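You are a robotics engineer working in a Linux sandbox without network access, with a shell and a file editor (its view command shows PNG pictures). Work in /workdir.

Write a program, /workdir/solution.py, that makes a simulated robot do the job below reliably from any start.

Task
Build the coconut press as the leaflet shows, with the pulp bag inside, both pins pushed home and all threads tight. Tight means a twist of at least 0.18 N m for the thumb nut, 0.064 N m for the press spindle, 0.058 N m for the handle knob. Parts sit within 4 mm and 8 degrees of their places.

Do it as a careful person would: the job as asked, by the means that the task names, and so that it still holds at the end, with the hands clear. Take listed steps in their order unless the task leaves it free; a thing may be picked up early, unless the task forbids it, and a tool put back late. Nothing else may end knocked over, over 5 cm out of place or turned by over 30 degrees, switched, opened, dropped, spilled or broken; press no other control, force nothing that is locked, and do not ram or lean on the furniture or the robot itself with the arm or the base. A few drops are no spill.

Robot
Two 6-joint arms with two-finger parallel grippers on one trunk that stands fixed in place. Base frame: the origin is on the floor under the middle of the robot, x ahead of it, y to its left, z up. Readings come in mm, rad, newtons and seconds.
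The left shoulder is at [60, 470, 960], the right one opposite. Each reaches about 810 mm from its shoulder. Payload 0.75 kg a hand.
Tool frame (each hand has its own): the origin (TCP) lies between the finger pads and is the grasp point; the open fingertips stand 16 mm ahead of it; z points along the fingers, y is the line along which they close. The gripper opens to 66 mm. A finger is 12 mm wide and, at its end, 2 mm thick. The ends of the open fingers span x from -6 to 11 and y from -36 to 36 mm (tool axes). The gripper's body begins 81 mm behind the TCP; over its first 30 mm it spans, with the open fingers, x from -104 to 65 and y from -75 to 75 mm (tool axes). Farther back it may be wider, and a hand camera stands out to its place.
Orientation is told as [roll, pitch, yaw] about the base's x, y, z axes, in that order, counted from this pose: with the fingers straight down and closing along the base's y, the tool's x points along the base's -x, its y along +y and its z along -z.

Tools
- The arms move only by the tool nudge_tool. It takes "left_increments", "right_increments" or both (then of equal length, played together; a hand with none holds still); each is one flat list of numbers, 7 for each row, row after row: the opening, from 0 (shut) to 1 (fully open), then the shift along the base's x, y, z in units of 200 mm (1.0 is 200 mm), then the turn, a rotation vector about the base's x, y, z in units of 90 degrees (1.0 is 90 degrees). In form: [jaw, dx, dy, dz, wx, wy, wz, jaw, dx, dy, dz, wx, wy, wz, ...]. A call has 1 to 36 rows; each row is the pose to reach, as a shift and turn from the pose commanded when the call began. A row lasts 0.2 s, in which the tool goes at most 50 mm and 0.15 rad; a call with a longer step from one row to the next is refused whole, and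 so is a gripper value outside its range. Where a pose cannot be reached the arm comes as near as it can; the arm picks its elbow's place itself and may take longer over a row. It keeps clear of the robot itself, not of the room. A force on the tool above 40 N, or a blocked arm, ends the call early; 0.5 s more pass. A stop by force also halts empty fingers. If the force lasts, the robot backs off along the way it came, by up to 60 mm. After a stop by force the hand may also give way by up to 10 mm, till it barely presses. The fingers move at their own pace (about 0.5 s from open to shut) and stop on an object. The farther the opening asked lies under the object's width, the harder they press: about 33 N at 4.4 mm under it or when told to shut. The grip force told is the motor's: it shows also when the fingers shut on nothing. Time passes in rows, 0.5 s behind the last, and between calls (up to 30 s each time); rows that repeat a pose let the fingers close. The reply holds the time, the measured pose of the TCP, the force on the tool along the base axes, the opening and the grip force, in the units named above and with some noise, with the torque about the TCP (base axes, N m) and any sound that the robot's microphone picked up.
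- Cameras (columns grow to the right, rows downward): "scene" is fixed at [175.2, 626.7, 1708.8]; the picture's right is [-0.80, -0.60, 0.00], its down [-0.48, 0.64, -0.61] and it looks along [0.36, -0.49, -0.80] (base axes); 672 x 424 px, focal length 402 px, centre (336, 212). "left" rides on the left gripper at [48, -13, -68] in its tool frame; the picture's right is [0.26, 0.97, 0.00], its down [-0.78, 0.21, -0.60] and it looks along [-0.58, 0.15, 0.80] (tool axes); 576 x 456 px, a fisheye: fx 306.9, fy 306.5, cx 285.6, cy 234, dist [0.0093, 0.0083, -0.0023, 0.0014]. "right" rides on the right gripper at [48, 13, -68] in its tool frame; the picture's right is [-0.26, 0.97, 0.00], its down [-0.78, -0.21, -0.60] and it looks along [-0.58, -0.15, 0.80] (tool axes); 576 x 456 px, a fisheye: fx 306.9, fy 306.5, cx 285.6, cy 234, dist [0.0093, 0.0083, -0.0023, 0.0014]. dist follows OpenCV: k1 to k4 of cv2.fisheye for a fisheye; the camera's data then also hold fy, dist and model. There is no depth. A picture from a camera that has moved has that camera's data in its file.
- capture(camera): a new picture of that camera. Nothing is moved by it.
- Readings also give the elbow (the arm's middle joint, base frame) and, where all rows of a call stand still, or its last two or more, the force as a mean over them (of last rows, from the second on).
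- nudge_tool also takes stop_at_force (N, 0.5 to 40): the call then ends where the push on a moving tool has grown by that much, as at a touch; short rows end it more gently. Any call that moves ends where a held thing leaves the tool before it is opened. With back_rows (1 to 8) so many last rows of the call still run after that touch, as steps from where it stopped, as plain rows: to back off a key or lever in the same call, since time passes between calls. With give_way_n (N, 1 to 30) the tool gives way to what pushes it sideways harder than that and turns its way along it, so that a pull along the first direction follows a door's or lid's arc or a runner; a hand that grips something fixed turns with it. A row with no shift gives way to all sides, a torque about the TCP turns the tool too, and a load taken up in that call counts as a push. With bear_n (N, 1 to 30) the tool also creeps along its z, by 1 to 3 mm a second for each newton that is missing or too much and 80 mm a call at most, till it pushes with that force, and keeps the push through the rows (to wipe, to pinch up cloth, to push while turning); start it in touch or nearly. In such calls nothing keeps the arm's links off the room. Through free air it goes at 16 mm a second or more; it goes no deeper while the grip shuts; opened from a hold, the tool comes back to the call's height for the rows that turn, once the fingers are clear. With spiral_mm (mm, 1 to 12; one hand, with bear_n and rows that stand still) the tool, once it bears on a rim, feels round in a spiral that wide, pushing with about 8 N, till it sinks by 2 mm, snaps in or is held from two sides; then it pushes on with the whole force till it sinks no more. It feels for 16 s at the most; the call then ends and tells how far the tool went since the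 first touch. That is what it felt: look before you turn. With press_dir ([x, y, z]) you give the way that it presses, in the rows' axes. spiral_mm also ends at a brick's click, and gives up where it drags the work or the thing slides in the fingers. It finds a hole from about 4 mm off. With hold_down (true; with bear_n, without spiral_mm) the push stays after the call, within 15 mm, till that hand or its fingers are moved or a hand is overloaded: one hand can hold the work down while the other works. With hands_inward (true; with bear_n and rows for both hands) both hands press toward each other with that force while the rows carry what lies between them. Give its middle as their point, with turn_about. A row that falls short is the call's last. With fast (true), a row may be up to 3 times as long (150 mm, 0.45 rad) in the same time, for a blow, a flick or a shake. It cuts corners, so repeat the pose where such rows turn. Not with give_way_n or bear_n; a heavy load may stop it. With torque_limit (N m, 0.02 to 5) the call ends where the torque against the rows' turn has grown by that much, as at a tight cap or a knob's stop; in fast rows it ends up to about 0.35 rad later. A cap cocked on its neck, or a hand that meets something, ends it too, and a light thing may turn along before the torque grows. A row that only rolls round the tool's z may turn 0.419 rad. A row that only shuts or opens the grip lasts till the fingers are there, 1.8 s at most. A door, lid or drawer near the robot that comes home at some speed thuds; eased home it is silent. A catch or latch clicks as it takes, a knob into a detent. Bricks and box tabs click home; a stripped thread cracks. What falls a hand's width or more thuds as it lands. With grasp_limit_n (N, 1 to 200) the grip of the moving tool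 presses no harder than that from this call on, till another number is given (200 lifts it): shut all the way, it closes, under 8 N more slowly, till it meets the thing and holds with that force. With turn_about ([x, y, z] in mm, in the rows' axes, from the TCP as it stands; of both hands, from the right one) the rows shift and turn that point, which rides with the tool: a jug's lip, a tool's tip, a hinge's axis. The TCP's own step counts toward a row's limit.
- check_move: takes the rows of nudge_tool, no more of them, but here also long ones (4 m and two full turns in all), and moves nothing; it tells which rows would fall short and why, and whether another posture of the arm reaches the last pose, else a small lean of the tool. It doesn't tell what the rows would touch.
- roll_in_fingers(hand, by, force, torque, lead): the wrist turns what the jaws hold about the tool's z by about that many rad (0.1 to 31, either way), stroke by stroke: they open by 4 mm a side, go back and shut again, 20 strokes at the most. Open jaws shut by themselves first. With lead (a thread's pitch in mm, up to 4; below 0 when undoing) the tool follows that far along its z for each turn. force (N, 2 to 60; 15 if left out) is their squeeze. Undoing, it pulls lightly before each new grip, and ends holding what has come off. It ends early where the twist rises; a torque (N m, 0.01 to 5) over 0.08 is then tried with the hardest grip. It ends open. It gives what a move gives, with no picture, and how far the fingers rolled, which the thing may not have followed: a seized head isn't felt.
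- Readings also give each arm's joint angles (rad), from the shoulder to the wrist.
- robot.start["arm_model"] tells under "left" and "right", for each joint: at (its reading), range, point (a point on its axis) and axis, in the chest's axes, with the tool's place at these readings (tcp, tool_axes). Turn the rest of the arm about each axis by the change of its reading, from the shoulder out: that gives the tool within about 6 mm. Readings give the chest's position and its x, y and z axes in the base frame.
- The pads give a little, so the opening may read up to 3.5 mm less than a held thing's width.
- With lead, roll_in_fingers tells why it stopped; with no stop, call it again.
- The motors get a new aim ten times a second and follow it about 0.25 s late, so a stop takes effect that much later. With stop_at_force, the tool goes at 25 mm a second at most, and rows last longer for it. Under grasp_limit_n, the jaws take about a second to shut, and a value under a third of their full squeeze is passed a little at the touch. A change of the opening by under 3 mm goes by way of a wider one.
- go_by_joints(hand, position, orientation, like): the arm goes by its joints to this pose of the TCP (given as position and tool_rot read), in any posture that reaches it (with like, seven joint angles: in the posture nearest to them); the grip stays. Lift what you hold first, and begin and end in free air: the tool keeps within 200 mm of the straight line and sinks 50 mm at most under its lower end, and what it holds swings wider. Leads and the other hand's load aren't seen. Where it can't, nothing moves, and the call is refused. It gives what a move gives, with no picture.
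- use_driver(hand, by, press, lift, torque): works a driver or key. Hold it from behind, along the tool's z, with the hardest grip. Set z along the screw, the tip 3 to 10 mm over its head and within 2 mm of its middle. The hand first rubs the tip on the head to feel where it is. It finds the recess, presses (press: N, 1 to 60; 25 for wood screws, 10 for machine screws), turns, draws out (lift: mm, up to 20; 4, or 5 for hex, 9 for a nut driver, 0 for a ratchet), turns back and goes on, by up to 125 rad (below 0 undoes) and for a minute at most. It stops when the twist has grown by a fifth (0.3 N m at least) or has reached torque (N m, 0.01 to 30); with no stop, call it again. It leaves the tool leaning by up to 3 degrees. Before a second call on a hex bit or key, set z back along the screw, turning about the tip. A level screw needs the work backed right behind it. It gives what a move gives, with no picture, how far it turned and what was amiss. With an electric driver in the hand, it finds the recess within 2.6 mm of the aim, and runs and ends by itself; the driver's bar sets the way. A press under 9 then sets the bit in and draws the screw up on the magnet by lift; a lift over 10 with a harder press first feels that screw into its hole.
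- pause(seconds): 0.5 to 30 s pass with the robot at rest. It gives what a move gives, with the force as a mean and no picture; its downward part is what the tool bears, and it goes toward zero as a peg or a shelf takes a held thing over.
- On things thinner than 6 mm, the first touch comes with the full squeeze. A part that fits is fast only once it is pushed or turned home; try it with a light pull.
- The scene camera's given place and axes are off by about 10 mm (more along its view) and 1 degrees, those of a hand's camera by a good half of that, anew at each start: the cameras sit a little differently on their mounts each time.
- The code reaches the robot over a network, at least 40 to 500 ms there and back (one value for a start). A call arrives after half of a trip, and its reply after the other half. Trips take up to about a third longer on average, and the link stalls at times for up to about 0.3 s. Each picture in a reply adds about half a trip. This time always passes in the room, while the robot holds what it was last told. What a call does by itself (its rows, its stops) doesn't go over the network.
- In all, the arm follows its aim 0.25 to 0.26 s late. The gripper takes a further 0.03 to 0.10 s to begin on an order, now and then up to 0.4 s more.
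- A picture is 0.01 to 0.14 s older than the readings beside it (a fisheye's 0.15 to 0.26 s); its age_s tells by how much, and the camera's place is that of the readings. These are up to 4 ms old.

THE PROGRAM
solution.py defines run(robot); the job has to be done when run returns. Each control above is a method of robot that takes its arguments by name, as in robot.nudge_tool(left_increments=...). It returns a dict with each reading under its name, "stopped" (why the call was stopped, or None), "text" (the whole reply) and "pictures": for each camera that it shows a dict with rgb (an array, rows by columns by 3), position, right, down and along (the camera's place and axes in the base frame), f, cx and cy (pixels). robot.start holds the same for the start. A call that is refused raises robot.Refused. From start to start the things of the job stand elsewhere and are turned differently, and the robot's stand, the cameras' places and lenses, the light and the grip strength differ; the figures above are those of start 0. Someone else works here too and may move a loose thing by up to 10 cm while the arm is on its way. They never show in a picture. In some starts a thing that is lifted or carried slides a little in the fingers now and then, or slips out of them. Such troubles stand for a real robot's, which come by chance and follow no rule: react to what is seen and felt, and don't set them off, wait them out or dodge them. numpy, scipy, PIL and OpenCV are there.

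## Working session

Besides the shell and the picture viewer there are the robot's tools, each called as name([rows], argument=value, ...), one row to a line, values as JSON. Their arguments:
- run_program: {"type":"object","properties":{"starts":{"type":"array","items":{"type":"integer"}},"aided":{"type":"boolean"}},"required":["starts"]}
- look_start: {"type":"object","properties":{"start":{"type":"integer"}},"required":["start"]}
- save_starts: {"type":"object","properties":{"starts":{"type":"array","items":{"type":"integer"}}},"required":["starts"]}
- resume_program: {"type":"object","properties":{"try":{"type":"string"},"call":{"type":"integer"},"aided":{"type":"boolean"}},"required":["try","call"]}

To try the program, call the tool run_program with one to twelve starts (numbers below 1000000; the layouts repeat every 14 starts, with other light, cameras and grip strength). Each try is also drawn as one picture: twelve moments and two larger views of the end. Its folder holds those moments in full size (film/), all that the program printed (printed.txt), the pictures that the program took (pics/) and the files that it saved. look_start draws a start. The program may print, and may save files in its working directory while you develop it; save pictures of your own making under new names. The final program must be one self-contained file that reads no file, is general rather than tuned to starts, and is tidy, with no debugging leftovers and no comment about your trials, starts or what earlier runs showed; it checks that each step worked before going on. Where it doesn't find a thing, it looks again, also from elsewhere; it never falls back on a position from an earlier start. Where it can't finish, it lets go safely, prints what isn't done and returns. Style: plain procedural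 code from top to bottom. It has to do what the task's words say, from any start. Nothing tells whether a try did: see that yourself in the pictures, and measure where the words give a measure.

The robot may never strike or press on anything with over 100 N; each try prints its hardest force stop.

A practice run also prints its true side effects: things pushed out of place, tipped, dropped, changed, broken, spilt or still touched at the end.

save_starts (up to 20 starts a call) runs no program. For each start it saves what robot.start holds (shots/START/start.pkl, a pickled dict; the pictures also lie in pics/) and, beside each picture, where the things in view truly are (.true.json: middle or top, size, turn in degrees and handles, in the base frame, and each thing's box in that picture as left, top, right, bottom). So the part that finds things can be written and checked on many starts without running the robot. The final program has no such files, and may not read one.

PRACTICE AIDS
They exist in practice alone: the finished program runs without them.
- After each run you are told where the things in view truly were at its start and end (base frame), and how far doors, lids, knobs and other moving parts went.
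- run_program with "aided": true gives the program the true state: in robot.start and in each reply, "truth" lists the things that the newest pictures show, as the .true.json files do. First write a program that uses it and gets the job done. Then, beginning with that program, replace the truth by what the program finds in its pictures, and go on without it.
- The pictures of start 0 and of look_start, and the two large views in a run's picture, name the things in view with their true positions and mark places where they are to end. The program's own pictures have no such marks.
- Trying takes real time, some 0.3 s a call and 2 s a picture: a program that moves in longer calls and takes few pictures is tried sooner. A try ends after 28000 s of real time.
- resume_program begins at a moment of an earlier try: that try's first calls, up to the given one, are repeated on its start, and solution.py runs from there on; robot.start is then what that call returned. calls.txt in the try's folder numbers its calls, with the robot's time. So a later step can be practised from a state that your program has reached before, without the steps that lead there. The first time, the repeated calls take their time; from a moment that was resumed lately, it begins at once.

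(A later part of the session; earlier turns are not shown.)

View /workdir/pics/b.png

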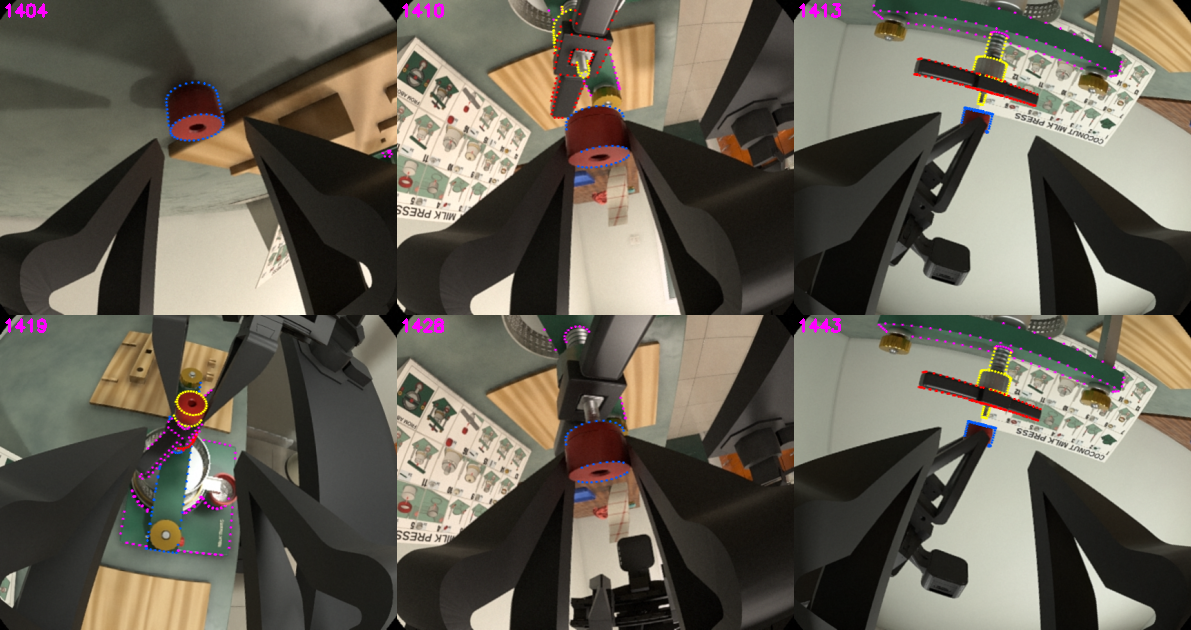

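View /workdir/pics/a.png

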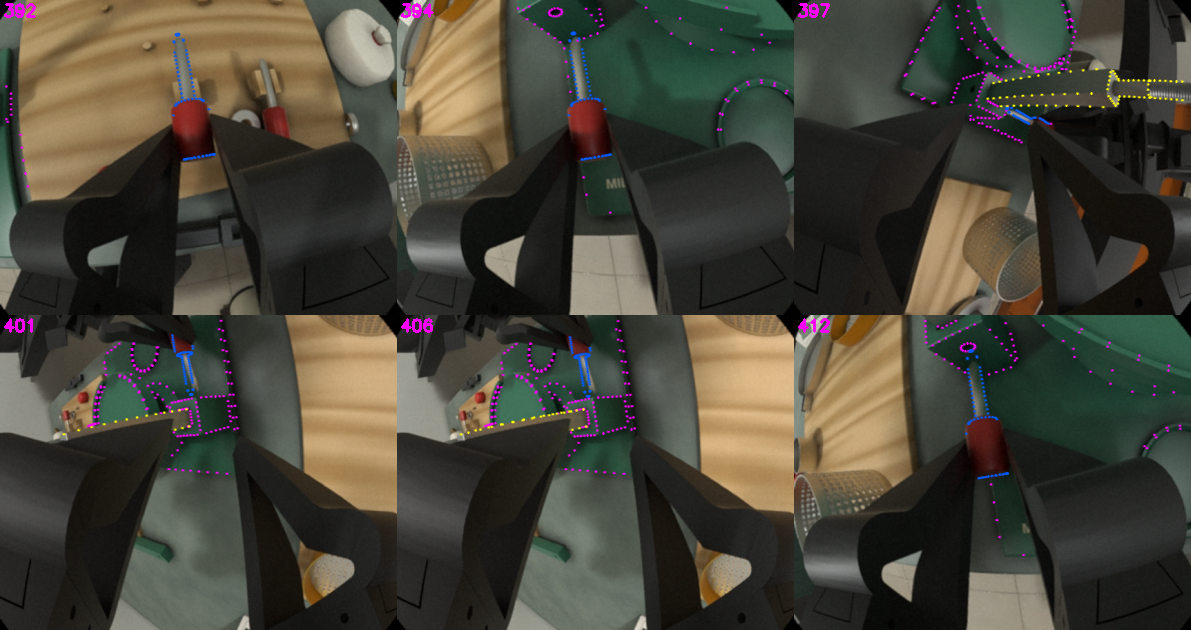

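```bash
cd /workdir/dev; ./L 035_113 438 760 'saw (pin|base)|slide|wigg|FAIL|PLACED|inside|grasp' | cut -c1-100 | awk '{k=$1" "$2" "$3; if(k!=p && NR>1) print l; p=k; l=$0} END{print l}' | head -150; ./R 035 | grep -A6 113 | cut -c1-900 | head -12
```

```text
445 saw base 0.73 chi 0 [0.2 -0.8 -0.1] [-0. 0. 0.2]
445 saw pin 1 0.43 chi 0 [0.2 -0.1 0.1] [-0. 0.1 0.]
451 slide [-0.5 -0.1 31.8] 31.29
452 slide [-2.3 0.4 26.1] 24.83
453 slide [-4.5 3.1 25.9] 19.08
454 wiggled [-1.5 2.7 23.9]
455 slide [-4.3 3.5 23.7] 16.94
457 saw base 0.77 chi 1 [0.7 0. 0.4] [-0. -0. 0.]
457 saw pin 1 0.63 chi 1 [0.4 0.7 2.] [0.1 -2. 0.5]
459 wiggled [-2.6 2.4 20.5]
460 slide [-2.9 2.7 19.8] 13.48
461 wiggled [-1.3 4.7 15.3]
462 slide [-1.5 5.3 15.] 8.34
463 wiggled [0.7 6.8 9.5]
464 slide [-0.6 7.2 8.4] 2.48
465 FAILED the pin 1 does not go in 
472 saw base 0.80 chi 0 [0.6 0.9 -0.1] [0. 0. -0.5]
472 saw pin 1 0.47 chi 0 [0.1 0.2 -0.2] [-0. 0.1 0.1]
475 saw base 0.75 chi 2 [-0.9 -0.3 1.] [-0.1 -0.1 -0.1]
475 saw pin 1 0.40 chi 0 [-0.1 0.1 0.] [-0. 0.1 0.1]
477 saw base 0.69 chi 0 [0.1 -1.8 -0.1] [-0. 0. 0.4]
477 saw pin 1 0.27 chi 0 [-0. 0.2 -0.3] [-0. 0.1 0.1]
479 saw base 0.70 chi 0 [0.2 -1.3 -0.1] [-0. 0. 0.3]
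479 saw pin 1 0.30 chi 0 [0.3 0.2 -0.4] [0. -0.1 -0.]
490 saw base 0.71 chi 0 [0.5 -1.4 -0.1] [-0. 0. 0.3]
490 saw pin 1 0.23 chi 0 [0.1 -0.2 0.3] [0. 0.1 0.]
498 slide [-2.1 -1.3 31.8] 31.38
499 slide [0.3 -1.1 25.2] 24.76
500 slide [-4.9 -0.3 24.] 18.19
501 wiggled [-2.6 0.9 20.2]
502 slide [-5.5 -0.1 19.7] 13.20
504 saw base 0.84 chi 0 [0.2 0.8 -0.2] [0. 0. -0.5]
504 saw pin 1 0.51 chi 1 [-3.7 0.4 0.2] [0. -0.5 0.3]
506 wiggled [-2.7 2.1 16.5]
507 slide [-2. 4.6 15.3] 9.52
508 wiggled [0.4 4.8 10.5]
509 slide [-0.1 5.3 9.7] 3.48
510 wiggled [1. 7.4 2.6]
511 slide [-0.3 7.9 1.7] -4.40
512 saw base 0.75 chi 0 [0.1 -0.2 -0.1] [-0. 0. -0.]
512 saw pin 1 0.61 chi 2 [5.2 -0.2 1.7] [0.1 -0.8 -0.2]
512 inside True [-1.1 8.1 1.7]
517 saw base 0.65 chi 0 [-0.6 -0.6 0.] [0. -0. 0.4]
517 saw pin 1 0.57 chi 6 [2.6 -8. 2.2] [-0. 2.9 2.]
518 saw base 0.74 chi 0 [0.6 0. 0.1] [-0. -0. 0.]
518 saw pin 1 0.60 chi 1 [1.3 -2.9 -0.5] [0.1 -0.2 2.4]
518 PLACED pin 1 6.19 -0.50 4.34
518 grasp pin 2 [('left', inf, 140), ('right', 2.9, 85)]
523 saw base 0.65 chi 1 [1.5 2.5 0.4] [0.1 0. 0.3]
523 saw pin 2 0.73 chi 3 [1.8 -4. -1.8] [-0.1 0.9 1.5]
526 saw base 0.71 chi 1 [0.1 2.3 0.2] [0. 0.1 -0.3]
526 saw pin 2 0.75 chi 0 [0.1 -0.3 -0.1] [-0. 0.6 0.2]
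532 saw base 0.76 chi 0 [1.3 2.3 0.] [0. -0. -0.3]
532 saw pin 2 0.79 chi 2 [-1.7 0.4 -1.5] [-0. 0.4 -0.1]
534 saw base 0.81 chi 3 [1.5 1. 2.] [0.2 -0.1 -0.1]
534 saw pin 2 0.82 chi 0 [-0. -0.1 0.] [0. -0. -0.1]
537 saw base 0.66 chi 0 [2.2 -0.5 0.2] [0. -0. -0.3]
537 saw pin 2 0.45 chi 0 [-0.1 -0.4 0.3] [-0. -0.3 -0.4]
540 saw base 0.74 chi 2 [0.5 -0.3 0.4] [-0. -0. 0.]
540 saw pin 2 0.26 chi 0 [0. -0.1 0.1] [-0. -0.1 -0.1]
542 saw base 0.70 chi 0 [0.6 -0.4 0.1] [0. -0. 0.1]
542 saw pin 2 0.29 chi 1 [0. 0.7 -0.6] [0. 0.4 0.5]
547 saw base 0.72 chi 1 [0.3 -0.1 0.2] [-0. -0. 0.]
547 saw pin 2 0.24 chi 0 [-0.1 0.2 -0.2] [0. 0.1 0.1]
554 slide [-2.9 1.3 37.4] 31.66
555 wiggled [-4.5 3.1 37.]
556 slide [-4.7 2.7 37.] 29.96
558 saw base 0.83 chi 1 [-0.4 0.7 0.3] [0. -0.1 0.1]
558 saw pin 2 0.75 chi 0 [-0.3 0.1 -0.4] [-0. 0.1 -0.1]
560 wiggled [-4.3 2.6 36.6]
561 slide [-4. 3.2 36.6] 29.62
562 wiggled [-4.8 1.7 35.8]
563 slide [-4.6 2. 35.6] 28.81
564 wiggled [-1.5 3. 28.]
565 slide [-1.8 3.6 25.9] 21.01
566 FAILED the pin 2 does not go in 
573 saw base 0.77 chi 0 [0.2 0.7 0.5] [0.1 -0. -0.]
573 saw pin 2 0.69 chi 0 [-0.1 0. -0.3] [0. 0.3 -0.]
576 saw base 0.70 chi 0 [0. -0.6 0.1] [0. 0. 0.4]
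576 saw pin 2 0.59 chi 0 [-0.2 0.1 -0.] [-0. 0.1 0.1]
579 saw base 0.72 chi 0 [0.5 -0.1 0.2] [0. -0. 0.]
579 saw pin 2 0.34 chi 0 [-0. -0.4 0.4] [0. -0.3 -0.3]
581 saw base 0.70 chi 0 [-0. -0.2 0.1] [0. -0. 0.]
581 saw pin 2 0.41 chi 0 [-0.3 0.4 -0.5] [0. 0.4 0.4]
589 saw base 0.73 chi 0 [0. -0.1 0.1] [-0. -0. 0.]
589 saw pin 2 0.37 chi 0 [-0.1 -0.3 0.3] [0. -0.2 -0.2]
590 slide [-2.5 0.2 34.4] 30.93
591 slide [-2.2 3.2 32.2] 27.41
592 wiggled [-1.5 3.2 29.5]
593 slide [-2.6 3.8 27.3] 22.48
595 saw base 0.81 chi 0 [-0.3 0.6 0.2] [0. -0. 0.]
595 saw pin 2 0.52 chi 1 [2.4 1. -1.7] [-0. 0.7 -0.4]
597 wiggled [-0.7 3.9 22.2]
598 slide [-1.7 4.8 20.1] 15.23
599 wiggled [-1.2 4.7 16.]
600 slide [-2.2 4.9 15.1] 9.00
601 wiggled [-2.6 3.7 10.3]
602 slide [-0.9 5.4 8.5] 3.30
603 FAILED the pin 2 does not go in 
610 saw base 0.75 chi 2 [0.3 0.9 0.9] [0.1 -0.1 -0.1]
610 saw pin 2 0.59 chi 0 [-0.2 -0.3 -0.] [-0.1 -0.1 -0.3]
613 saw base 0.74 chi 1 [-0.6 -0.4 0.1] [-0. 0.1 0.1]
613 saw pin 2 0.47 chi 1 [0.1 -0.7 0.5] [-0. -0.2 -0.2]
616 saw base 0.72 chi 1 [0.2 -0.2 0.2] [0. -0. -0.]
616 saw pin 2 0.31 chi 1 [0.1 0.7 -0.6] [-0. 0.4 0.5]
618 saw base 0.74 chi 0 [-0.1 -0.1 0.1] [-0. 0. 0.]
618 saw pin 2 0.37 chi 0 [0.4 0.3 -0.2] [0. 0.1 0.1]
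624 saw base 0.73 chi 0 [-0.1 -0.2 0.] [-0. 0. 0.]
624 saw pin 2 0.33 chi 0 [0.2 0.4 -0.3] [-0. 0.2 0.3]
625 slide [-0.7 -0.7 32.6] 32.44
626 slide [0.1 -1.3 25.6] 25.63
627 slide [-0.4 -0.6 19.6] 18.61
628 slide [-0.9 0.9 13.2] 12.60
629 slide [-2. 2.8 9.8] 6.22
630 slide [-2.5 3.7 8.2] 2.79
631 wiggled [-0.6 5.1 6.8]
632 slide [-1.9 5.2 6.5] -0.24
634 saw base 0.74 chi 1 [-0.3 0.8 0.7] [0.1 0. 0.]
634 saw pin 2 0.78 chi 1 [-1.1 -0.1 -0.1] [-0. -0.2 -0.1]
636 wiggled [-1. 6. 4.8]
637 slide [-2.1 6.4 4.] -2.23
638 wiggled [-2.2 5.6 0.8]
639 slide [-1.4 6.5 -0.4] -6
640 saw base 0.76 chi 0 [-0. 0.2 0.4] [0. -0. 0.1]
640 saw pin 2 0.77 chi 0 [-0.5 0.3 -0.4] [-0. 0.5 0.2]
640 inside True [-2.4 7.8 -0.5]
645 saw base 0.76 chi 0 [-0. -0.2 0.1] [0. -0. -0.]
645 saw pin 2 0.45 chi 4 [2.3 -5.2 1.5] [0. 3.5 3.9]
646 saw base 0.72 chi 1 [-0.3 0.6 0.1] [0. 0. 0.]
646 saw pin 2 0.40 chi 6 [-9.9 1.5 1.2] [0. 0.7 0.]
646 PLACED pin 2 9.98 -0.46 0.24
646 FAILED the pin 2 does not sit in its place 
656 saw base 0.59 chi 0 [0.3 0.3 -0.1] [-0. -0. -0.3]
659 saw base 0.74 chi 0 [-0.7 -0.5 0.1] [0. 0. 0.4]
662 saw base 0.60 chi 0 [0.1 0.4 0.] [0. 0. -0.4]
665 saw base 0.70 chi 0 [1.1 -0.1 -0.2] [-0. 0. -0.]
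665 grasp pin 2 [('left', inf, 140), ('right', 4.0, 85)]
668 saw base 0.67 chi 0 [1.2 0.1 -0.1] [0. -0. 0.4]
668 saw pin 2 0.87 chi 0 [-0.4 0.3 -0.8] [-1.2 1.3 0.6]
671 saw base 0.69 chi 1 [0.8 0.1 0.] [-0. -0. 1.1]
671 saw pin 2 0.90 chi 0 [-0.1 0.3 -0.4] [-0.1 0.1 0.1]
677 saw base 0.70 chi 0 [1.5 -0.2 -0.3] [-0. 0. 0.3]
677 saw pin 2 0.77 chi 1 [-0.9 -0.1 -2.1] [-0.9 1. 0.5]
679 saw base 0.60 chi 2 [2.6 0.4 0.5] [0. -0. 0.1]
679 saw pin 2 0.50 chi 0 [-0.4 0.3 -0.2] [0. 0.5 0.5]
682 saw base 0.71 chi 0 [-0.5 -0.2 0.1] [-0. 0. 0.3]
682 saw pin 2 0.62 chi 0 [0.1 -0.3 0.2] [-0. 0. 0.1]
685 saw base 0.72 chi 0 [-0.5 -0.5 0.1] [0. -0. -0.]
685 saw pin 2 0.47 chi 0 [-0.1 -0.1 0.1] [-0. 0. -0.]
687 saw base 0.76 chi 0 [-0.5 -0.4 0.1] [0. -0. 0.3]
== 035_start113
<87 STOCK knob 0.60> <87 STOCK washer 2 0.60> <98 LOCATE knob 0.72 [ 451.2 -116.3 744. ] 0.96> <107 LOCATE washer 2 0.66 [ 377.1 -405. 749.7] 0.63> <107 clear cup> <128 clear bag> <154 clear nut 1> <174 clear knob> <221 LOCATE base 0.68 [485.1 15.9 741.2] 1.00> <246 LOCATE base 0.66 [434.7 13.8 740.7] 1.00> <269 LOCATE base 0.61 [418.7 1. 741.1] 1.00> column1@326 column2@376 ~~~~<420 FAILED the pin 1 does not go in> ~~~~<465 FAILED the pin 1 does not go in> ~~~~pin1@518(6.2,-0.5,4) ~~~~<566 FAILED the pin 2 does not go in> ~~~~<603 FAILED the pin 2 does not go in> ~~~pin2@646(10.0,-0.5,0) <646 FAILED the pin 2 does not sit in its place> <665 LOCATE pin 2 0.71 [434.6 -45. 761.9] -0.03> ~~~<714 FAILED the pin 2 went beside its place> ~~~pin2@758(6.4,-2.2,2) cup@790 sieve@817 pan@862(1.6,1.1,0) dish@894(2.7,0.9,0) barrel@929(1.2,2.1,0) bag@983(1.5,0.6,1) disc@1029 <1029 DRAW bar 1.40 [-94.3
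== 035_start114
<87 STOCK knob 0.79> <87 STOCK washer 1 0.36> <87 STOCK washer 2 0.32> <96 LOCATE knob 0.67 [ 310.3 -332.7 739.8] 1.00> <107 LOCATE washer 1 0.35 [ 649.4 -412.7 744.3] 0.84> <117 LOCATE washer 1 0.36 [ 613.6 -422.9 739.4] 1.00> <129 LOCATE washer 1 0.35 [ 616.3 -422.3 740.7] 1.00> <139 LOCATE washer 2 0.36 [ 593.5 -114.4 744.9] 0.95> <150 LOCATE washer 2 0.31 [ 480.7 -113.9 739.7] 0.99> <161 LOCATE washer 2 0.29 [ 497.5 -113. 736.3] 1.00> <161 clear bag> <217 LOCATE base 0.71 [479.2 19. 740.4] 1.00> <240 LOCATE base 0.63 [429.6 -4.1 740.8] 1.00> <263 LOCATE base 0.71 [417.6 6.8 740.3] 1.00> column1@305 column2@370 ~~~~<415 FAILED the pin 1 does not go in> ~~~~<454 FAILED the pin 1 does not go in> ~~~~<491 FAILED the pin 1 does not go in> ~~~~<527 FAILED the pin 1 does not go in> <529 LAY pin 1 1.54 [ 445.5 -509.3 756.5]> <538 FAILED the pin 1 could not be put in as it was held> <551 LOCA
== 035_start115
<87 STOCK nut 1 0.66> <87 STOCK knob 0.56> <87 STOCK washer 1 0.75> <96 LOCATE nut 1 0.82 [ 372.5 -397.4 750.3] 1.00> <105 LOCATE knob 0.70 [ 522.1 -378.6 750.4] 1.00> <115 LOCATE washer 1 0.81 [ 632. -388.7 750.5] 1.00> <115 clear nut 2> !146 !148 <166 LOCATE base 0.70 [478.7 27. 741.3] 1.00> <190 LOCATE base 0.66 [426.8 1.5 740.6] 1.00> <213 LOCATE base 0.65 [414.2 12.2 740.4] 1.00> column1@258 column2@314(1.6,1.0,1) pin1@362 pin2@422(1.3,-1.8,2) cup@452(1.8,1.0,0) sieve@484 pan@520 dish@559(1.1,1.8,0) barrel@600(1.3,1.5,0) bag@652(1.7,1.3,1) ~disc@690(1.8,0.2,5) bar@727(3.4,-1.4,0) washer1@762 washer2@797(1.6,-0.4,0) nut1@822(2.1,5.5,2) <929 TIGHT nut 1 True 0.72 -1.09 0.01 -0.47> nut2@966(0.3,7.5,1) <1072 TIGHT nut 2 True 2.93 -0.25 0.02 -0.52> spindle@1107(0.5,15.8,1) <1229 TIGHT spindle True 2.94 -1.15 0.00 -0.59> ~handle@1276(1.4,-1.5,0) knob@1319(0.9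,5.6,0) <1531 TIGHT knob True 
== 035_start116
<87 STOCK knob 0.67> <98 LOCATE knob 0.72 [ 586. -272.3 750.4] 0.98> <125 LOCATE base 0.70 [494. 1.9 741.5] 1.00> <147 LOCATE base 0.54 [453.4 -27.3 740.7] 1.00> <171 LOCATE base 0.61 [438.1 -12.6 740.9] 1.00> column1@210 column2@265 <265 clear spindle> pin1@336 pin2@409 cup@446(2.0,0.6,1) sieve@488(2.1,-0.7,1) pan@542 dish@577 <580 FAILED the barrel is not where it was> <594 LOCATE barrel 0.69 [408.8 277.1 750.8] 1.00> barrel@636 bag@694(3.6,-0.2,2) <694 FAILED the bag does not sit in its place> <711 LOCATE bag 0.63 [407.8 -14.7 811.7] 1.00> disc@758(3.3,-0.5,2) <758 FAILED the disc does not sit in its place> <777 LOCATE disc 0.59 [406.8 -17.2 852.2] 1.00> <777 DRAW bar 2.83 [94.3 0. 18. ] [80. 0. 0.]> <794 LOCATE bar 0.83 [ 679.7 -307. 741.1] 1.00> ~~bar@855 washer1@884 washer2@921 nut1@947(0.3,7.7,1) <1034 TIGHT nut 1 True 0.27 -0.79 0.02 -0.49> nut2@1065(0.2,6.3,1) <1143 TIGHT nut 2 
== 035_start117
<86 STOCK knob 0.63> <96 LOCATE knob 0.72 [ 419. -401.1 750.2] 0.99> <96 clear cup> <117 clear nut 2> <165 LOCATE base 0.71 [423. 6.2 741. ] 1.00> <191 LOCATE base 0.68 [383. 10. 740.9] 1.00> <216 LOCATE base 0.63 [370.2 -0.1 740.9] 1.00> column1@259 column2@302(1.0,-1.6,1) pin1@350(1.7,-1.1,0) ~~pin2@395 cup@426(2.0,0.5,1) <429 FAILED the sieve is not where it was> <439 LOCATE sieve 0.92 [438.8 531.7 741.2] 1.00> sieve@467 pan@500 dish@526 barrel@555 bag@612(0.6,2.3,0) !622s <623 FAILED the disc slipped out of the fingers> <634 LOCATE disc 0.87 [336.4 350.3 750.8] 1.00> ~disc@690(4.9,0.2,1) <690 FAILED the disc does not sit in its place> <708 LOCATE disc 0.59 [402. 3.5 852.6] 1.00> disc@762 ~bar@802 ~washer1@842 washer2@873(2.2,-0.2,0) nut1@906(1.1,6.2,1) <987 TIGHT nut 1 True 1.00 -1.14 0.02 -0.20> nut2@1020(1.1,9.5,1) <1116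 TIGHT nut 2 True 0.95 0.78 0.01 -0.77> spindle@1144(0.2,15.2,
--
<88 STOCK nut 1 0.77> <88 STOCK knob 0.67> <88 STOCK washer 1 0.86> <97 LOCATE nut 1 0.79 [ 337. -309.9 742.9] 0.95> <107 LOCATE knob 0.73 [ 613.9 -359.2 750.1] 1.00> <117 LOCATE washer 1 0.89 [ 547.7 -129. 750.6] 1.00> <117 clear sieve> <164 LOCATE base 0.76 [460.2 18.6 740.7] 1.00> !183 !185 !187 <204 LOCATE base 0.67 [432.9 1.1 740.7] 1.00> column1@248 column2@289 pin1@354(0.3,-0.5,3) pin2@407 cup@443 sieve@475 pan@509(1.0,2.2,0) dish@544 barrel@578(1.7,0.9,0) bag@636(1.7,-0.6,2) disc@680 <680 DRAW bar 2.76 [-94.3 0. 18. ] [-69.3 -40. -0. ]> <695 LOCATE bar 0.81 [ 692.6 -295.4 740.5] 1.00> <695 DRAW bar 0.96 [-94.3 0. 18. ] [ -0. -80. -0.]> <711 LOCATE bar 0.79 [ 696.4 -364.9 741.1] 1.00> <711 DRAW bar 0.86 [-94.3 0. 18. ] [-69.3 -40. -0. ]> <727 LOCATE bar 0.79 [ 680.4 -410.7 741.2] 1.00> bar@773 washer1@811 washer2@846 nut1@874(2.5,8.7,1) <1136 TIGHT nut 1 True 0.76 0.09 0.00 -1.80>
```

```bash
cd /workdir/dev; python v.py 035_113:394,412,427,457 z=2 r=100 c=230 w=600 h=400; cp ../pics/a.png ../pics/b.png
```

```text
(no output)
```

View /workdir/pics/b.png

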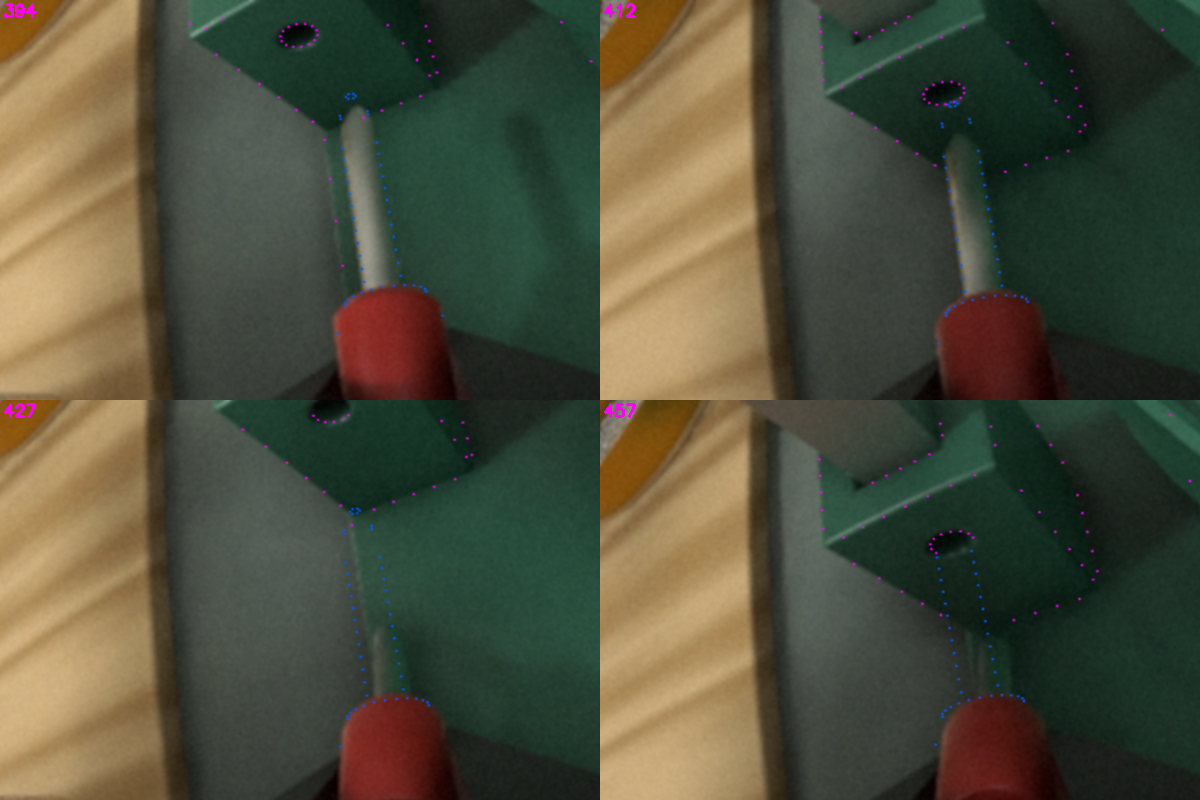

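```bash
cd /workdir/dev; ls -t | head -20; cat off.py pv.py rp.py; cat ../src/c_see.py
```

```text
src035
t8.py
harness.py
dry.py
t9.py
kd.pkl
t7.py
off.py
__pycache__
st6.pkl
st13.pkl
st5.pkl
st12.pkl
st4.pkl
st11.pkl
st3.pkl
st10.pkl
st2.pkl
st9.pkl
st8.pkl
from harness import *
from sheet import sheet,label
def runof(l): return f'0{"09" if l<12 else "10"}_start{l+14}'
def survey_pics(S,l):
    R=Replay(runof(l),S);S.start_up(R);pics=[];truth={}
    while R.n+1<len(R.L):
        n,kw,_=R.L[R.n+1]
        if n=='capture': pics.append(S.snap(kw['camera']));truth.update({(t['name'],round(t['centre'][0]/6),round(t['centre'][1]/6)):t for t in R.truth})
        else: S.take_reply(R.nudge_tool())
    return pics,list(truth.values())
def overlay(S,pic,items,scale=2,crop=None):
    im=cv2.resize(pic['rgb'],None,fx=scale,fy=scale,interpolation=cv2.INTER_CUBIC)
    for k,(name,T) in enumerate(items):
        for u in S.expected_edges(pic,name,T)[0]: cv2.circle(im,(int(((u[0]+.5)*scale-.5)*8),int(((u[1]+.5)*scale-.5)*8)),7,[(255,0,255),(0,60,255),(255,255,0)][k%3],-1,cv2.LINE_AA,3)
    if crop is not None: im=im[max(0,int(crop[1]*scale)):int(crop[3]*scale),max(0,int(crop[0]*scale)):int(crop[2]*scale)]
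    return im
def sv(S,l):
    pics,truth,A,P,F=pickle.load(open(f'/workdir/dev/sv{l}.pkl','rb'));S.ARM.update(A);S.PART.clear();S.PART.update(P);S.FILTER.update(F);S.RIG['front'],S.RIG['wall']=S.pose('rack')[:2,3]-(200,378);return pics,truth
def crops(S,pics,P,n=2,half=40,scale=3):
    """n best crops round a point"""
    P=np.array([P],float);ok=[p for p in pics if S.sample(p['clear'],S.pixels(p,P))[0]]
    ok.sort(key=lambda p:S.norm(p['camera'][:3,3]-P));out=[]
    for p in ok[:n]:
        u=S.pixels(p,P)[0];out.append(cv2.resize(cv2.getRectSubPix(p['rgb'],(2*half,2*half),tuple(map(float,u))),None,fx=scale,fy=scale,interpolation=cv2.INTER_CUBIC))
    return out
def side(S,p,T,r,z0,z1,k=4,name=None):
    """picture laid on the plane through the part's axis that faces the camera; ticks every 10 mm"""
    e=S.at(S.inv(T),p['camera'][:3,3]);u=np.cross([0,0,1],e);u/=S.norm(u)
    a,z=np.arange(-r,r,1/k),np.arange(z1,z0,-1/k)
    im=cv2.remap(p['rgb'],np.float32(S.pixels(p,S.apply(T,a[None,:,None]*u+z[:,None,None]*S.UP))),None,cv2.INTER_CUBIC)
    for t in range(-(-z0//10)*10,z1,10): y=int((z1-t)*k);im[y:y+1,:10]=255;im[y:y+1,int(r*k)-1:int(r*k)+2]=(255,0,255);cv2.putText(im,str(t),(10,y+4),0,.35,(255,255,0))
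    for t in range(-(r//10)*10,r,10): im[:8,int((t+r)*k)]=255
    cv2.putText(im,'el%d'%np.degrees(np.arctan2(e[2]-(z0+z1)/2,S.norm(e[:2]))),(30,20),0,.4,(255,0,255))
    return im
def pack(ims,W=1200,out='/workdir/pics/a.png'):
    rows=[[]]
    for i in ims:
        if sum(j.shape[1] for j in rows[-1])+i.shape[1]>W: rows.append([])
        rows[-1].append(i)
    R=[np.hstack([np.pad(i,((0,max(j.shape[0] for j in r)-i.shape[0]),(0,0),(0,0))) for i in r]) for r in rows if r];w=max(r.shape[1] for r in R)
    cv2.imwrite(out,np.vstack([np.pad(r,((0,0),(0,w-r.shape[1]),(0,0))) for r in R])[...,::-1])
def seen_pics(S,run,pred):
    """(pic,name,T,match,call) for logged sightings"""
    n0=int(open(rundir(run)+'/n0').read());seen={}
    for s in stream(rundir(run)+'/seen.pkl'):
        if pred(s): seen.setdefault(s[0],[]).append(s)
    out=[];w={}
    for n,(name,kw,r) in enumerate(calls(run,False),n0):
        if 'left_width' in r: w={h:r[h+'_width'] for h in S.HANDS}
        if name=='capture' and n in seen and len(seen[n])<8:
            h=kw['camera'];p=dict(r['pictures'][h]);T=S.shift(p['position']);T[:3,:3]=S.Rotation.from_matrix(np.c_[p['right'],p['down'],p['along']]).as_matrix()
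            p.update(hand=h,width=w[h],read=S.inverse(h,T@S.inv(S.camera_mount(h,np.zeros(6))))[0],rgb=cv2.GaussianBlur(cv2.imdecode(p['rgb'],1),(0,0),.6));S.attend(p)
            for s in seen[n]: out.append((dict(p,camera=s[4]),s[1],s[3],s[2],n))
    return out
def flat(S,p,T,a0,a1,b0,b1,k):
    """picture laid on the x-y plane of T"""
    a,b=np.arange(a0,a1,1/k),np.arange(b1,b0,-1/k)
    im=cv2.remap(p['rgb'],np.float32(S.pixels(p,S.apply(T,np.stack(np.broadcast_arrays(a[None],b[:,None],0),-1)))),None,cv2.INTER_CUBIC);im=np.uint8(255*(im/255)**.7)
    for t in range(-(-b0//10)*10,b1,10): y=int((b1-t)*k);im[y:y+1,:10]=255;cv2.putText(im,str(t),(10,y+4),0,.35,(255,255,0))
    for t in range(-(-a0//10)*10,a1,10): im[:8,int((t-a0)*k)]=255
    return im
from harness import *
def state(run,n):
    S=load();restore(S,rundir(run.replace('_','_start'))+f'/ck/{n}.pkl',None);S.note=lambda *a,**k:0;return S
def plan(S,extra=()):
    im=np.full((620,900,3),255,np.uint8);uv=lambda p:np.int32(np.c_[260-p[:,1],860-p[:,0]])
    for n,T,c in [(n,S.pose(n),(0,0,0)) for n,p in S.PART.items() if not p['lost']]+[(n,T,(0,0,255)) for n,T in extra]:
        for r,x,y,a,b,z0,z1 in S.shape_of(n)['solids']:
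            t=np.linspace(0,2*np.pi,20);P=np.c_[x+b*np.cos(t),y+b*np.sin(t),0*t+z1] if r else np.array([(x+i*a,y+j*b,z1) for i,j in((1,1),(1,-1),(-1,-1),(-1,1))])
            cv2.polylines(im,[uv(S.apply(T,P))],True,c)
        cv2.putText(im,n[:4],tuple(uv(T[None,:3,3])[0].tolist()),0,.4,(200,0,0))
    for h in S.HANDS:
        for r in (597,700,790): cv2.circle(im,tuple(uv(S.SHOULDER[h][None])[0].tolist()),r,(150,220,150))
    cv2.line(im,(0,int(860-S.table_front())),(900,int(860-S.table_front())),(0,150,255))
    return im
def ck(run,tag): return int([l for l in open(rundir(run.replace('_','_start'))+'/log.txt') if f'CHECKPOINT {tag} cpu' in l][0].split()[0])
if __name__=='__main__':
    I=[plan(state(r,ck(r,sys.argv[1]))) for r in sys.argv[2:]]
    cv2.imwrite('/workdir/pics/a.png',np.vstack([np.hstack(I[i:i+2]) for i in range(0,len(I),2)]))
"""replay a step of a recorded try with that try's own source"""
from off import *
from pv import ck
def replay(run,tag,quiet=True):
    d=rundir(run.replace('_','_start'));S=types.ModuleType('sol');sys.modules['sol']=S;exec(compile(open(d+'/sol.py').read(),d+'/sol.py','exec'),S.__dict__)
    n=ck(run,tag);R=Replay(run.replace('_','_start'),S,n);restore(S,d+f'/ck/{n}.pkl',R)
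    if quiet: S.note=lambda *a,**k:0
    return S,R
def step(S,R,name):
    try:
        if name[-1]=='1': S.pair_up(name[:-2])
        S.persist(S.build_in,name)
    except (R.End,S.Failed) as e: print('end',e)
# ---------------------------------------------------------------- what is known, and how pictures improve it

LOOSE = np.array([2, 2, 2, 0.06, 0.06, 0.06])
FLAT = np.array([1, 1, 0.01, 2e-5, 2e-5, 0.006])


def put(name, T, spread, holder=None):
    """Note a part's pose (in the tool's frame if a hand holds it) and how unsure it is."""
    if name not in PART:
        count = len(FILTER['x'])
        FILTER.update(x=np.pad(FILTER['x'], (0, 6)), cov=np.pad(FILTER['cov'], (0, 6)))
        PART[name] = dict(slot=np.arange(count, count + 6), built=False, tries=0, moves=0, slack=0.)
    part = PART[name]
    part.update(T=T, holder=holder, lost=False, doubt=False)
    FILTER['cov'][part['slot']] = FILTER['cov'][:, part['slot']] = 0
    loosen(name, spread)


def tie(name, T, spread):
    """Note that a part stands at this pose on the base, and shares the doubt about the base."""
    put(name, T, np.zeros(6))
    cov, slot, base = FILTER['cov'], PART[name]['slot'], PART['base']['slot']
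    link = lever((T - pose('base'))[:3, 3])
    cov[slot] = link @ cov[base]
    cov[:, slot] = cov[:, base] @ link.T
    loosen(name, spread)


def loosen(name, spread, pivot=None):
    part = PART[name]
    root = np.diag(spread) if pivot is None else lever(part['T'][:3, 3] - pivot) * spread
    FILTER['cov'][np.ix_(part['slot'], part['slot'])] += root @ root.T


def pose(name):
    part = PART[name]
    return tool(part['holder']) @ part['T'] if part['holder'] else part['T']


def shape_of(name):
    return SHAPES[name.split()[0]]


def camera_mount(h, error):
    along = np.array([-0.5765, -0.153 * SIDE[h], 0.8027])
    right = np.array([-0.256 * SIDE[h], 0.9666, 0])
    T = shift((47.7, 12.6 * SIDE[h], -68.1))
    T[:3, :3] = Rotation.from_matrix(np.c_[right, np.cross(along, right), along]).as_matrix()
    return twisted(T, error)


def pixels(pic, points):
    """Where points of the room lie in a fisheye picture."""
    X = (points - pic['camera'][:3, 3]) @ pic['camera'][:3, :3]
    r = np.hypot(X[..., 0], X[..., 1]) + 1e-9
    angle = np.arctan2(r, X[..., 2])
    scale = angle * np.polyval([*pic['dist'][::-1], 1], angle * angle) / r
    return X[..., :2] * scale[..., None] * (pic['f'], pic['fy']) + (pic['cx'], pic['cy'])


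def place_camera(pic):
    h = pic['hand']
    pic['tool'] = forward(h, pic['read'] + joint_error(h))
    pic['camera'] = pic['tool'] @ camera_mount(h, FILTER['x'][ARM[h]['slot'][:6]])


def attend(pic):
    """Turn to a picture: the joints' play is forgotten as far as the arm has moved since the last one."""
    arm = ARM[pic['hand']]
    slot = arm['slot'][12:]
    keep = 0.85 * np.exp(-norm(pic['read'] - arm['seen_from']) / 0.5)
    FILTER['x'][slot] *= keep
    FILTER['cov'][slot] *= keep
    FILTER['cov'][:, slot] *= keep
    FILTER['cov'][slot, slot] += (1 - keep ** 2) * JOINT_PLAY ** 2
    arm['seen_from'] = pic['read']
    place_camera(pic)
    clear = np.zeros(pic['rgb'].shape[:2], np.uint8)
    cv2.circle(clear, (int(pic['cx']), int(pic['cy'])), 315, 1, -1)
    clear[:4] = clear[-4:] = clear[:, :4] = clear[:, -4:] = 0
    sections = [(16, -2, 8, 0, 2), (-10, -11, 13.2, 2, 13.3), (-36, -21, 19, 5, 24), (-42, -24, 25, 6, 27),
                (-50, -26, 27, 7, 29), (-58, -22, 22, 7, 29), (-70, -18, 18, 7, 29)]
    for s in (-1, 1):
        for pair in zip(sections, sections[1:]):
            corners = [(x, s * (pic['width'] / 2 + y), z) for z, *size in pair for x in size[:2]
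                       for y in np.linspace(*size[2:], 4)]
            hull = cv2.convexHull(pixels(pic, apply(pic['tool'], np.array(corners))).round().astype(np.int32))
            cv2.fillConvexPoly(clear, hull, 0)
    pic['clear'] = cv2.erode(clear, np.ones((7, 7), np.uint8)) > 0


def balanced(rgb, gain):
    """The picture without its colour cast; what is overexposed stays white."""
    return np.minimum(cv2.transform(rgb, np.diag(gain)), np.uint8(255 * min(gain.min(), 1)))


def snap(h):
    """A new picture from a hand's camera."""
    pic = dict(RIG['robot'].capture(camera=h)['pictures'][h])
    T = shift(pic['position'])
    T[:3, :3] = Rotation.from_matrix(np.c_[pic['right'], pic['down'], pic['along']]).as_matrix()
    pic.update(hand=h, width=ARM[h]['width'], read=inverse(h, T @ inv(camera_mount(h, np.zeros(6))))[0],
               rgb=balanced(cv2.GaussianBlur(np.asarray(pic['rgb'], np.uint8), (0, 0), 0.6), ARM[h]['gain']))
    ARM[h]['read'], pic['other arm'] = pic['read'], balls_now(OTHER[h])
    attend(pic)
    return pic


def shade(points, eye, solids, skin):
    """Which points the solids, less a skin, hide from the eye."""
    ray = eye - points
    ray = np.where(np.abs(ray) < 1e-9, 1e-9, ray)
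    hidden = np.zeros(len(points), bool)

    def slab(axis, low, high):
        return np.sort([(low - points[:, axis]) / ray[:, axis], (high - points[:, axis]) / ray[:, axis]], axis=0)

    def cylinder(centre, radius):
        start = points[:, :2] - centre
        a, b = (ray[:, :2] ** 2).sum(1), (start * ray[:, :2]).sum(1)
        root = np.sqrt(np.maximum(b * b - a * ((start ** 2).sum(1) - radius ** 2), 0))
        return np.array([-b - root, root - b]) / a

    for is_round, x, y, a, b, z0, z1 in solids:
        spans = [cylinder((x, y), b - skin)] if is_round else [slab(0, x - a + skin, x + a - skin),
                                                               slab(1, y - b + skin, y + b - skin)]
        spans = np.array(spans + [slab(2, z0 + skin, z1 - skin)])
        enter, leave = spans[:, 0].max(0, initial=0), spans[:, 1].min(0, initial=1)
        hit = leave > enter
        if is_round and a:
            bore = cylinder((x, y), a + skin)
            hit &= (enter < bore[0]) | (leave > bore[1])
        hidden |= hit
    return hidden


def in_sight(pic, name, T, local):
    """For points of a part: their places in the room and in the picture, and whether they can be seen."""
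    eye, points = pic['camera'][:3, 3], apply(T, local)
    uv = pixels(pic, points)
    if name == 'fingers':
        return points, uv, np.all((uv > 8) & (uv < np.array(pic['clear'].shape[::-1]) - 8), axis=1)
    centres, radii = pic['other arm'][0][0] - eye, pic['other arm'][1]
    far = norm(points - eye, axis=1, keepdims=True)
    along = (points - eye) @ centres.T / far
    behind_arm = (along > 0) & (along < far) & ((centres ** 2).sum(1) - along ** 2 < (radii + 1) ** 2)
    seen = sample(pic['clear'], uv) & ~behind_arm.any(1)
    others = [(other, pose(other)) for other, part in PART.items() if other != name and not part['lost']]
    for other, U in [(name, T)] + others:
        if not seen.any():
            break
        sight, off = T[:3, 3] - eye, U[:3, 3] - eye
        apart = norm(off - sight * np.clip(off @ sight / (sight @ sight), 0, 1))
        if apart < shape_of(other)['radius'] + shape_of(name)['radius']:
            start = points[seen] if other == name else points[seen] + (eye - points[seen]) * 0.015
            skin = -1.2 if other != name and PART[other]['holder'] == pic['hand'] else 0.25
            seen[seen] = ~shade(apply(inv(U), start), at(inv(U), eye), shape_of(other)['solids'], skin)
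    return points, uv, seen


def sample(image, uv):
    return image[np.clip(uv[..., 1] + 0.5, 0, image.shape[0] - 1).astype(np.int32),
                 np.clip(uv[..., 0] + 0.5, 0, image.shape[1] - 1).astype(np.int32)]


def expected_edges(pic, name, T):
    """Visible edge samples: pixel, normal, pixel shift per twist of the part, and distance from the camera."""
    edges = finger_edges(pic['width']) if name == 'fingers' else shape_of(name)['edges']
    along, radius = edges[:, 3:6], edges[:, 6:]
    toward = at(inv(T), pic['camera'][:3, 3]) - edges[:, :3]
    toward -= along * (toward * along).sum(1, keepdims=True)
    far = norm(toward, axis=1, keepdims=True) + 1e-9
    sine = np.minimum(np.abs(radius) / far, 1)
    local = edges[:, :3] + (np.abs(radius) * sine * toward + radius * np.sqrt(1 - sine ** 2) * np.cross(along, toward)) / far
    points, uv, seen = in_sight(pic, name, T, local)
    points, uv = points[seen], uv[seen]
    slope = np.stack([pixels(pic, points + 0.01 * axis) - uv for axis in np.eye(3)], -1) / 0.01
    tangent = np.einsum('nij,nj->ni', slope, along[seen] @ T[:3, :3].T)
    normal = tangent[:, ::-1] * (-1, 1) / (norm(tangent, axis=1, keepdims=True) + 1e-12)
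    slope = np.concatenate([slope, np.cross((points - T[:3, 3])[:, None], slope)], -1)
    return uv, normal, slope, norm(points - pic['camera'][:3, 3], axis=1)


def grain(pic):
    """Edge direction at every pixel, as cosine and sine of twice its angle, scaled by how clear the edge is."""
    if 'grain' not in pic:
        image = cv2.GaussianBlur(np.log(pic['rgb'].astype(np.float32) + 25), (0, 0), 0.6)
        image = cv2.transform(image, 2 * np.eye(3) - 0.4)
        gx, gy = cv2.Sobel(image, -1, 1, 0, scale=1 / 8), cv2.Sobel(image, -1, 0, 1, scale=1 / 8)
        xx, xy, yy = [cv2.transform(a * b, np.ones((1, 3))) for a, b in ((gx, gx), (gx, gy), (gy, gy))]
        size = np.sqrt(xx + yy)
        field = cv2.merge([xx - yy, 2 * xy]) / (size * (size + 0.05) + 1e-9)[..., None]
        pic['grain'] = (127 * cv2.GaussianBlur(field, (0, 0), 1.2)).astype(np.int8)
    return pic['grain']


def best_twist(pics, views, cov):
    """The twist, among all that are likely, that lays the edge samples best on the pictures' edges."""
    stride = sum(len(view[0]) for view in views) // 200 + 1
    views = [[column[::stride] for column in view] for view in views]
    root = np.linalg.cholesky(cov + 1e-12 * np.eye(6))
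    across = np.vstack([np.einsum('na,nak->nk', normal, slope) for _, normal, slope, _ in views]) @ root
    _, size, axes = np.linalg.svd(across / np.sqrt(len(across)), full_matrices=False)
    step = 1.5
    while np.prod(2 * (2.8 * size // step) + 1) > 40000:
        step *= 1.1
    ticks = [np.arange(-n, n + 1) * step / (s + 1e-9) for s, n in zip(size, 2.8 * size // step)]
    grid = np.stack(np.meshgrid(*ticks), -1).reshape(-1, 6)
    grid = grid[(grid ** 2).sum(1) < 13]
    twists = (grid @ axes @ root.T).astype(np.float32)
    score = 0
    for pic, (uv, normal, slope, _) in zip(pics, views):
        moved = (twists @ slope.reshape(-1, 6).T.astype(np.float32)).reshape(len(twists), -1, 2) + np.float32(uv)
        wanted = np.c_[normal[:, 0] ** 2 - normal[:, 1] ** 2, 2 * normal.prod(1)].astype(np.float32)
        score = score + sample(grain(pic), moved).reshape(len(twists), -1) @ wanted.ravel()
    return twists[np.argmax(score * (1 - 0.01 * (grid ** 2).sum(1)))].astype(float)


def edge_offsets(pic, uv, normal, window):
    """How far along each normal the nearest clear edge lies, and how clear it is (0 to 1)."""
    steps = np.arange(-int(2.5 * window) - 1, int(2.5 * window) + 1.1, 0.5)
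    colour = 0
    for aside in (-1.5, 0, 1.5):
        grid = np.float32((uv + aside * normal[:, ::-1] * (-1, 1))[:, None] + steps[:, None] * normal[:, None])
        colour = colour + cv2.remap(pic['rgb'], grid, None, cv2.INTER_CUBIC, borderMode=cv2.BORDER_REPLICATE) / 3
    change = norm(colour[:, 2:] - colour[:, :-2], axis=2) / (colour.mean((1, 2))[:, None] + 25)
    before, here, after = change[:, :-2], change[:, 1:-1], change[:, 2:]
    peak = (here >= before) & (here > after) & (here > 0.02)
    offset = steps[2:-2] + 0.25 * peak * (before - after) / np.minimum(before - 2 * here + after, -1e-9)
    clarity = peak * here / (here + 0.06)
    best = np.arange(len(uv)), np.argmax(clarity * np.exp(-0.3 * (offset / window) ** 2), axis=1)
    return offset[best], clarity[best]


def fit(pics, name, T, cov):
    """Fit a part's edges to pictures. Gives its pose, the information on it, and the share of edges that matched."""
    def look_at(U):
        pairs = [(pic, expected_edges(pic, name, U)) for pic in pics]
        return [pair for pair in pairs if len(pair[1][0]) >= 10]

    pairs = look_at(T)
    if not pairs:
        return T, None, 0.
    twist, prior = best_twist(*zip(*pairs), cov), inv(cov + 1e-12 * np.eye(6))
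    fewest = 0.8 * sum(len(view[0]) for _, view in pairs)
    for window in (3, 1.8, 1.2, 1):
        pairs = look_at(twisted(T, twist))
        if not pairs:
            return T, None, 0.
        columns = [(np.einsum('na,nak->nk', normal, slope), *edge_offsets(pic, uv, normal, window), far)
                   for pic, (uv, normal, slope, far) in pairs]
        rows, offset, clarity, far = [np.concatenate(column) for column in zip(*columns)]
        noise = np.hypot(0.6 * window, 50 / far)
        step = np.zeros(6)
        for _ in range(4):
            weight = 0.15 * clarity / (noise ** 2 + (offset - rows @ step) ** 2)
            information = rows.T @ (rows * weight[:, None])
            step = np.linalg.solve(information + prior, rows.T @ (weight * offset) - prior @ twist)
        twist = twist + step
    match = np.minimum(2 * clarity, 1) @ (np.abs(offset - rows @ step) < 1.4 * noise) / max(len(rows), fewest)
    return twisted(T, twist), information, match


def measure(pic, name, hint=None):
    """Fit a part to a picture as far as the filter's doubt allows. Gives the match, and what the filter can learn."""
    h, cov = pic['hand'], FILTER['cov']
    holder = h if name == 'fingers' else PART[name]['holder']
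    q = {h: pic['read'] + joint_error(h), OTHER[h]: joints(OTHER[h])}
    carrier = forward(holder, q[holder]) if holder else np.eye(4)
    T = carrier if name == 'fingers' else carrier @ PART[name]['T']
    J = np.zeros((6, len(cov)))
    J[:, ARM[h]['slot'][:6]] = -lever(T[:3, 3] - pic['camera'][:3, 3]) @ np.kron(np.eye(2), pic['tool'][:3, :3])
    J[:, ARM[h]['slot'][6:]] = -np.tile(jacobian(h, q[h], T[:3, 3]), 2)
    if holder:
        J[:, ARM[holder]['slot'][6:]] += np.tile(jacobian(holder, q[holder], T[:3, 3]), 2)
    if name != 'fingers':
        J[:, PART[name]['slot']] = np.kron(np.eye(2), carrier[:3, :3])
    expected = J @ cov @ J.T + np.diag(np.repeat([0.1, 0.0005], 3) ** 2)
    found, information, match = fit([pic], name, T if hint is None else pic['camera'] @ hint, expected)
    twist = twist_between(T, found)
    surprise = twist @ np.linalg.solve(expected, twist)
    note('  saw', name, match, 'chi %.0f' % surprise, twist[:3], twist[3:] / DEG, seen=(pic, name, found, match))  #DEV
    if not match or surprise > 50:
        return 0., None, None
    gain = cov @ J.T @ inv(expected)
    return match, gain @ twist, cov - gain @ (expected - inv(inv(expected) + information)) @ gain.T


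def learn(pic, change, cov):
    FILTER['cov'] = (cov + cov.T) / 2
    FILTER['x'][:36] += change[:36]
    for part in PART.values():
        part['T'] = twisted(part['T'], change[part['slot']])
    place_camera(pic)


def observe(pic, name, least=0.45, hint=None):
    """Correct the part's pose and the arms' errors by the newest picture. Tells whether the part was seen."""
    match, *lesson = measure(pic, name, hint)
    if match > least:
        learn(pic, *lesson)
    return match > least


def slacken(name, mm, eye=None):
    """Allow for the part having moved by about so much; the base takes along what is built on it."""
    part, angle = PART[name], min(mm / shape_of(name)['radius'], mm / 40)
    if part['holder']:
        rock = 0.025 if name in ('cup', 'sieve') else 0.007
        loosen(name, mm * np.array([1, 0.1 if eye == part['holder'] else 1, 1, rock, 0.03, rock]), PAD)
    elif name == 'base':
        root = np.zeros((len(FILTER['cov']), 6))
        for other in [part] + [other for other in PART.values() if other['built']]:
            root[other['slot']] = lever((other['T'] - part['T'])[:3, 3]) * mm * FLAT
        FILTER['cov'] += root @ root.T
    else:
        loosen(name, (mm, mm, mm / 2, angle, angle, angle))


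def spot(pic, name, *steps):
    """Look for a part that may have moved by about so many mm; a larger step must match clearly better."""
    before, best = FILTER['cov'], (0.5 if name == 'base' else 0.45,)
    for mm in steps:
        if best[0] < 0.72:
            FILTER['cov'] = before.copy()
            slacken(name, mm, pic['hand'])
            found = measure(pic, name)
            if found[0] > best[0] + 0.1 * (mm > steps[0]):
                best = found
    FILTER['cov'] = before
    if best[1:]:
        learn(pic, *best[1:])
    return bool(best[1:])


def steadied(pic):
    """The new picture, with its camera's place corrected by the big things in it."""
    for name in ('fingers', 'rack', 'board'):
        observe(pic, name, 0.55)
    pic['base'] = not PART['base']['doubt'] and spot(pic, 'base', 0.15, 1.2, 4)
    if PART['bar']['built'] and not PART['base']['doubt']:
        pic['base'] |= observe(pic, 'bar', 0.55)
    return pic


def sight(h):
    return steadied(snap(h))
```

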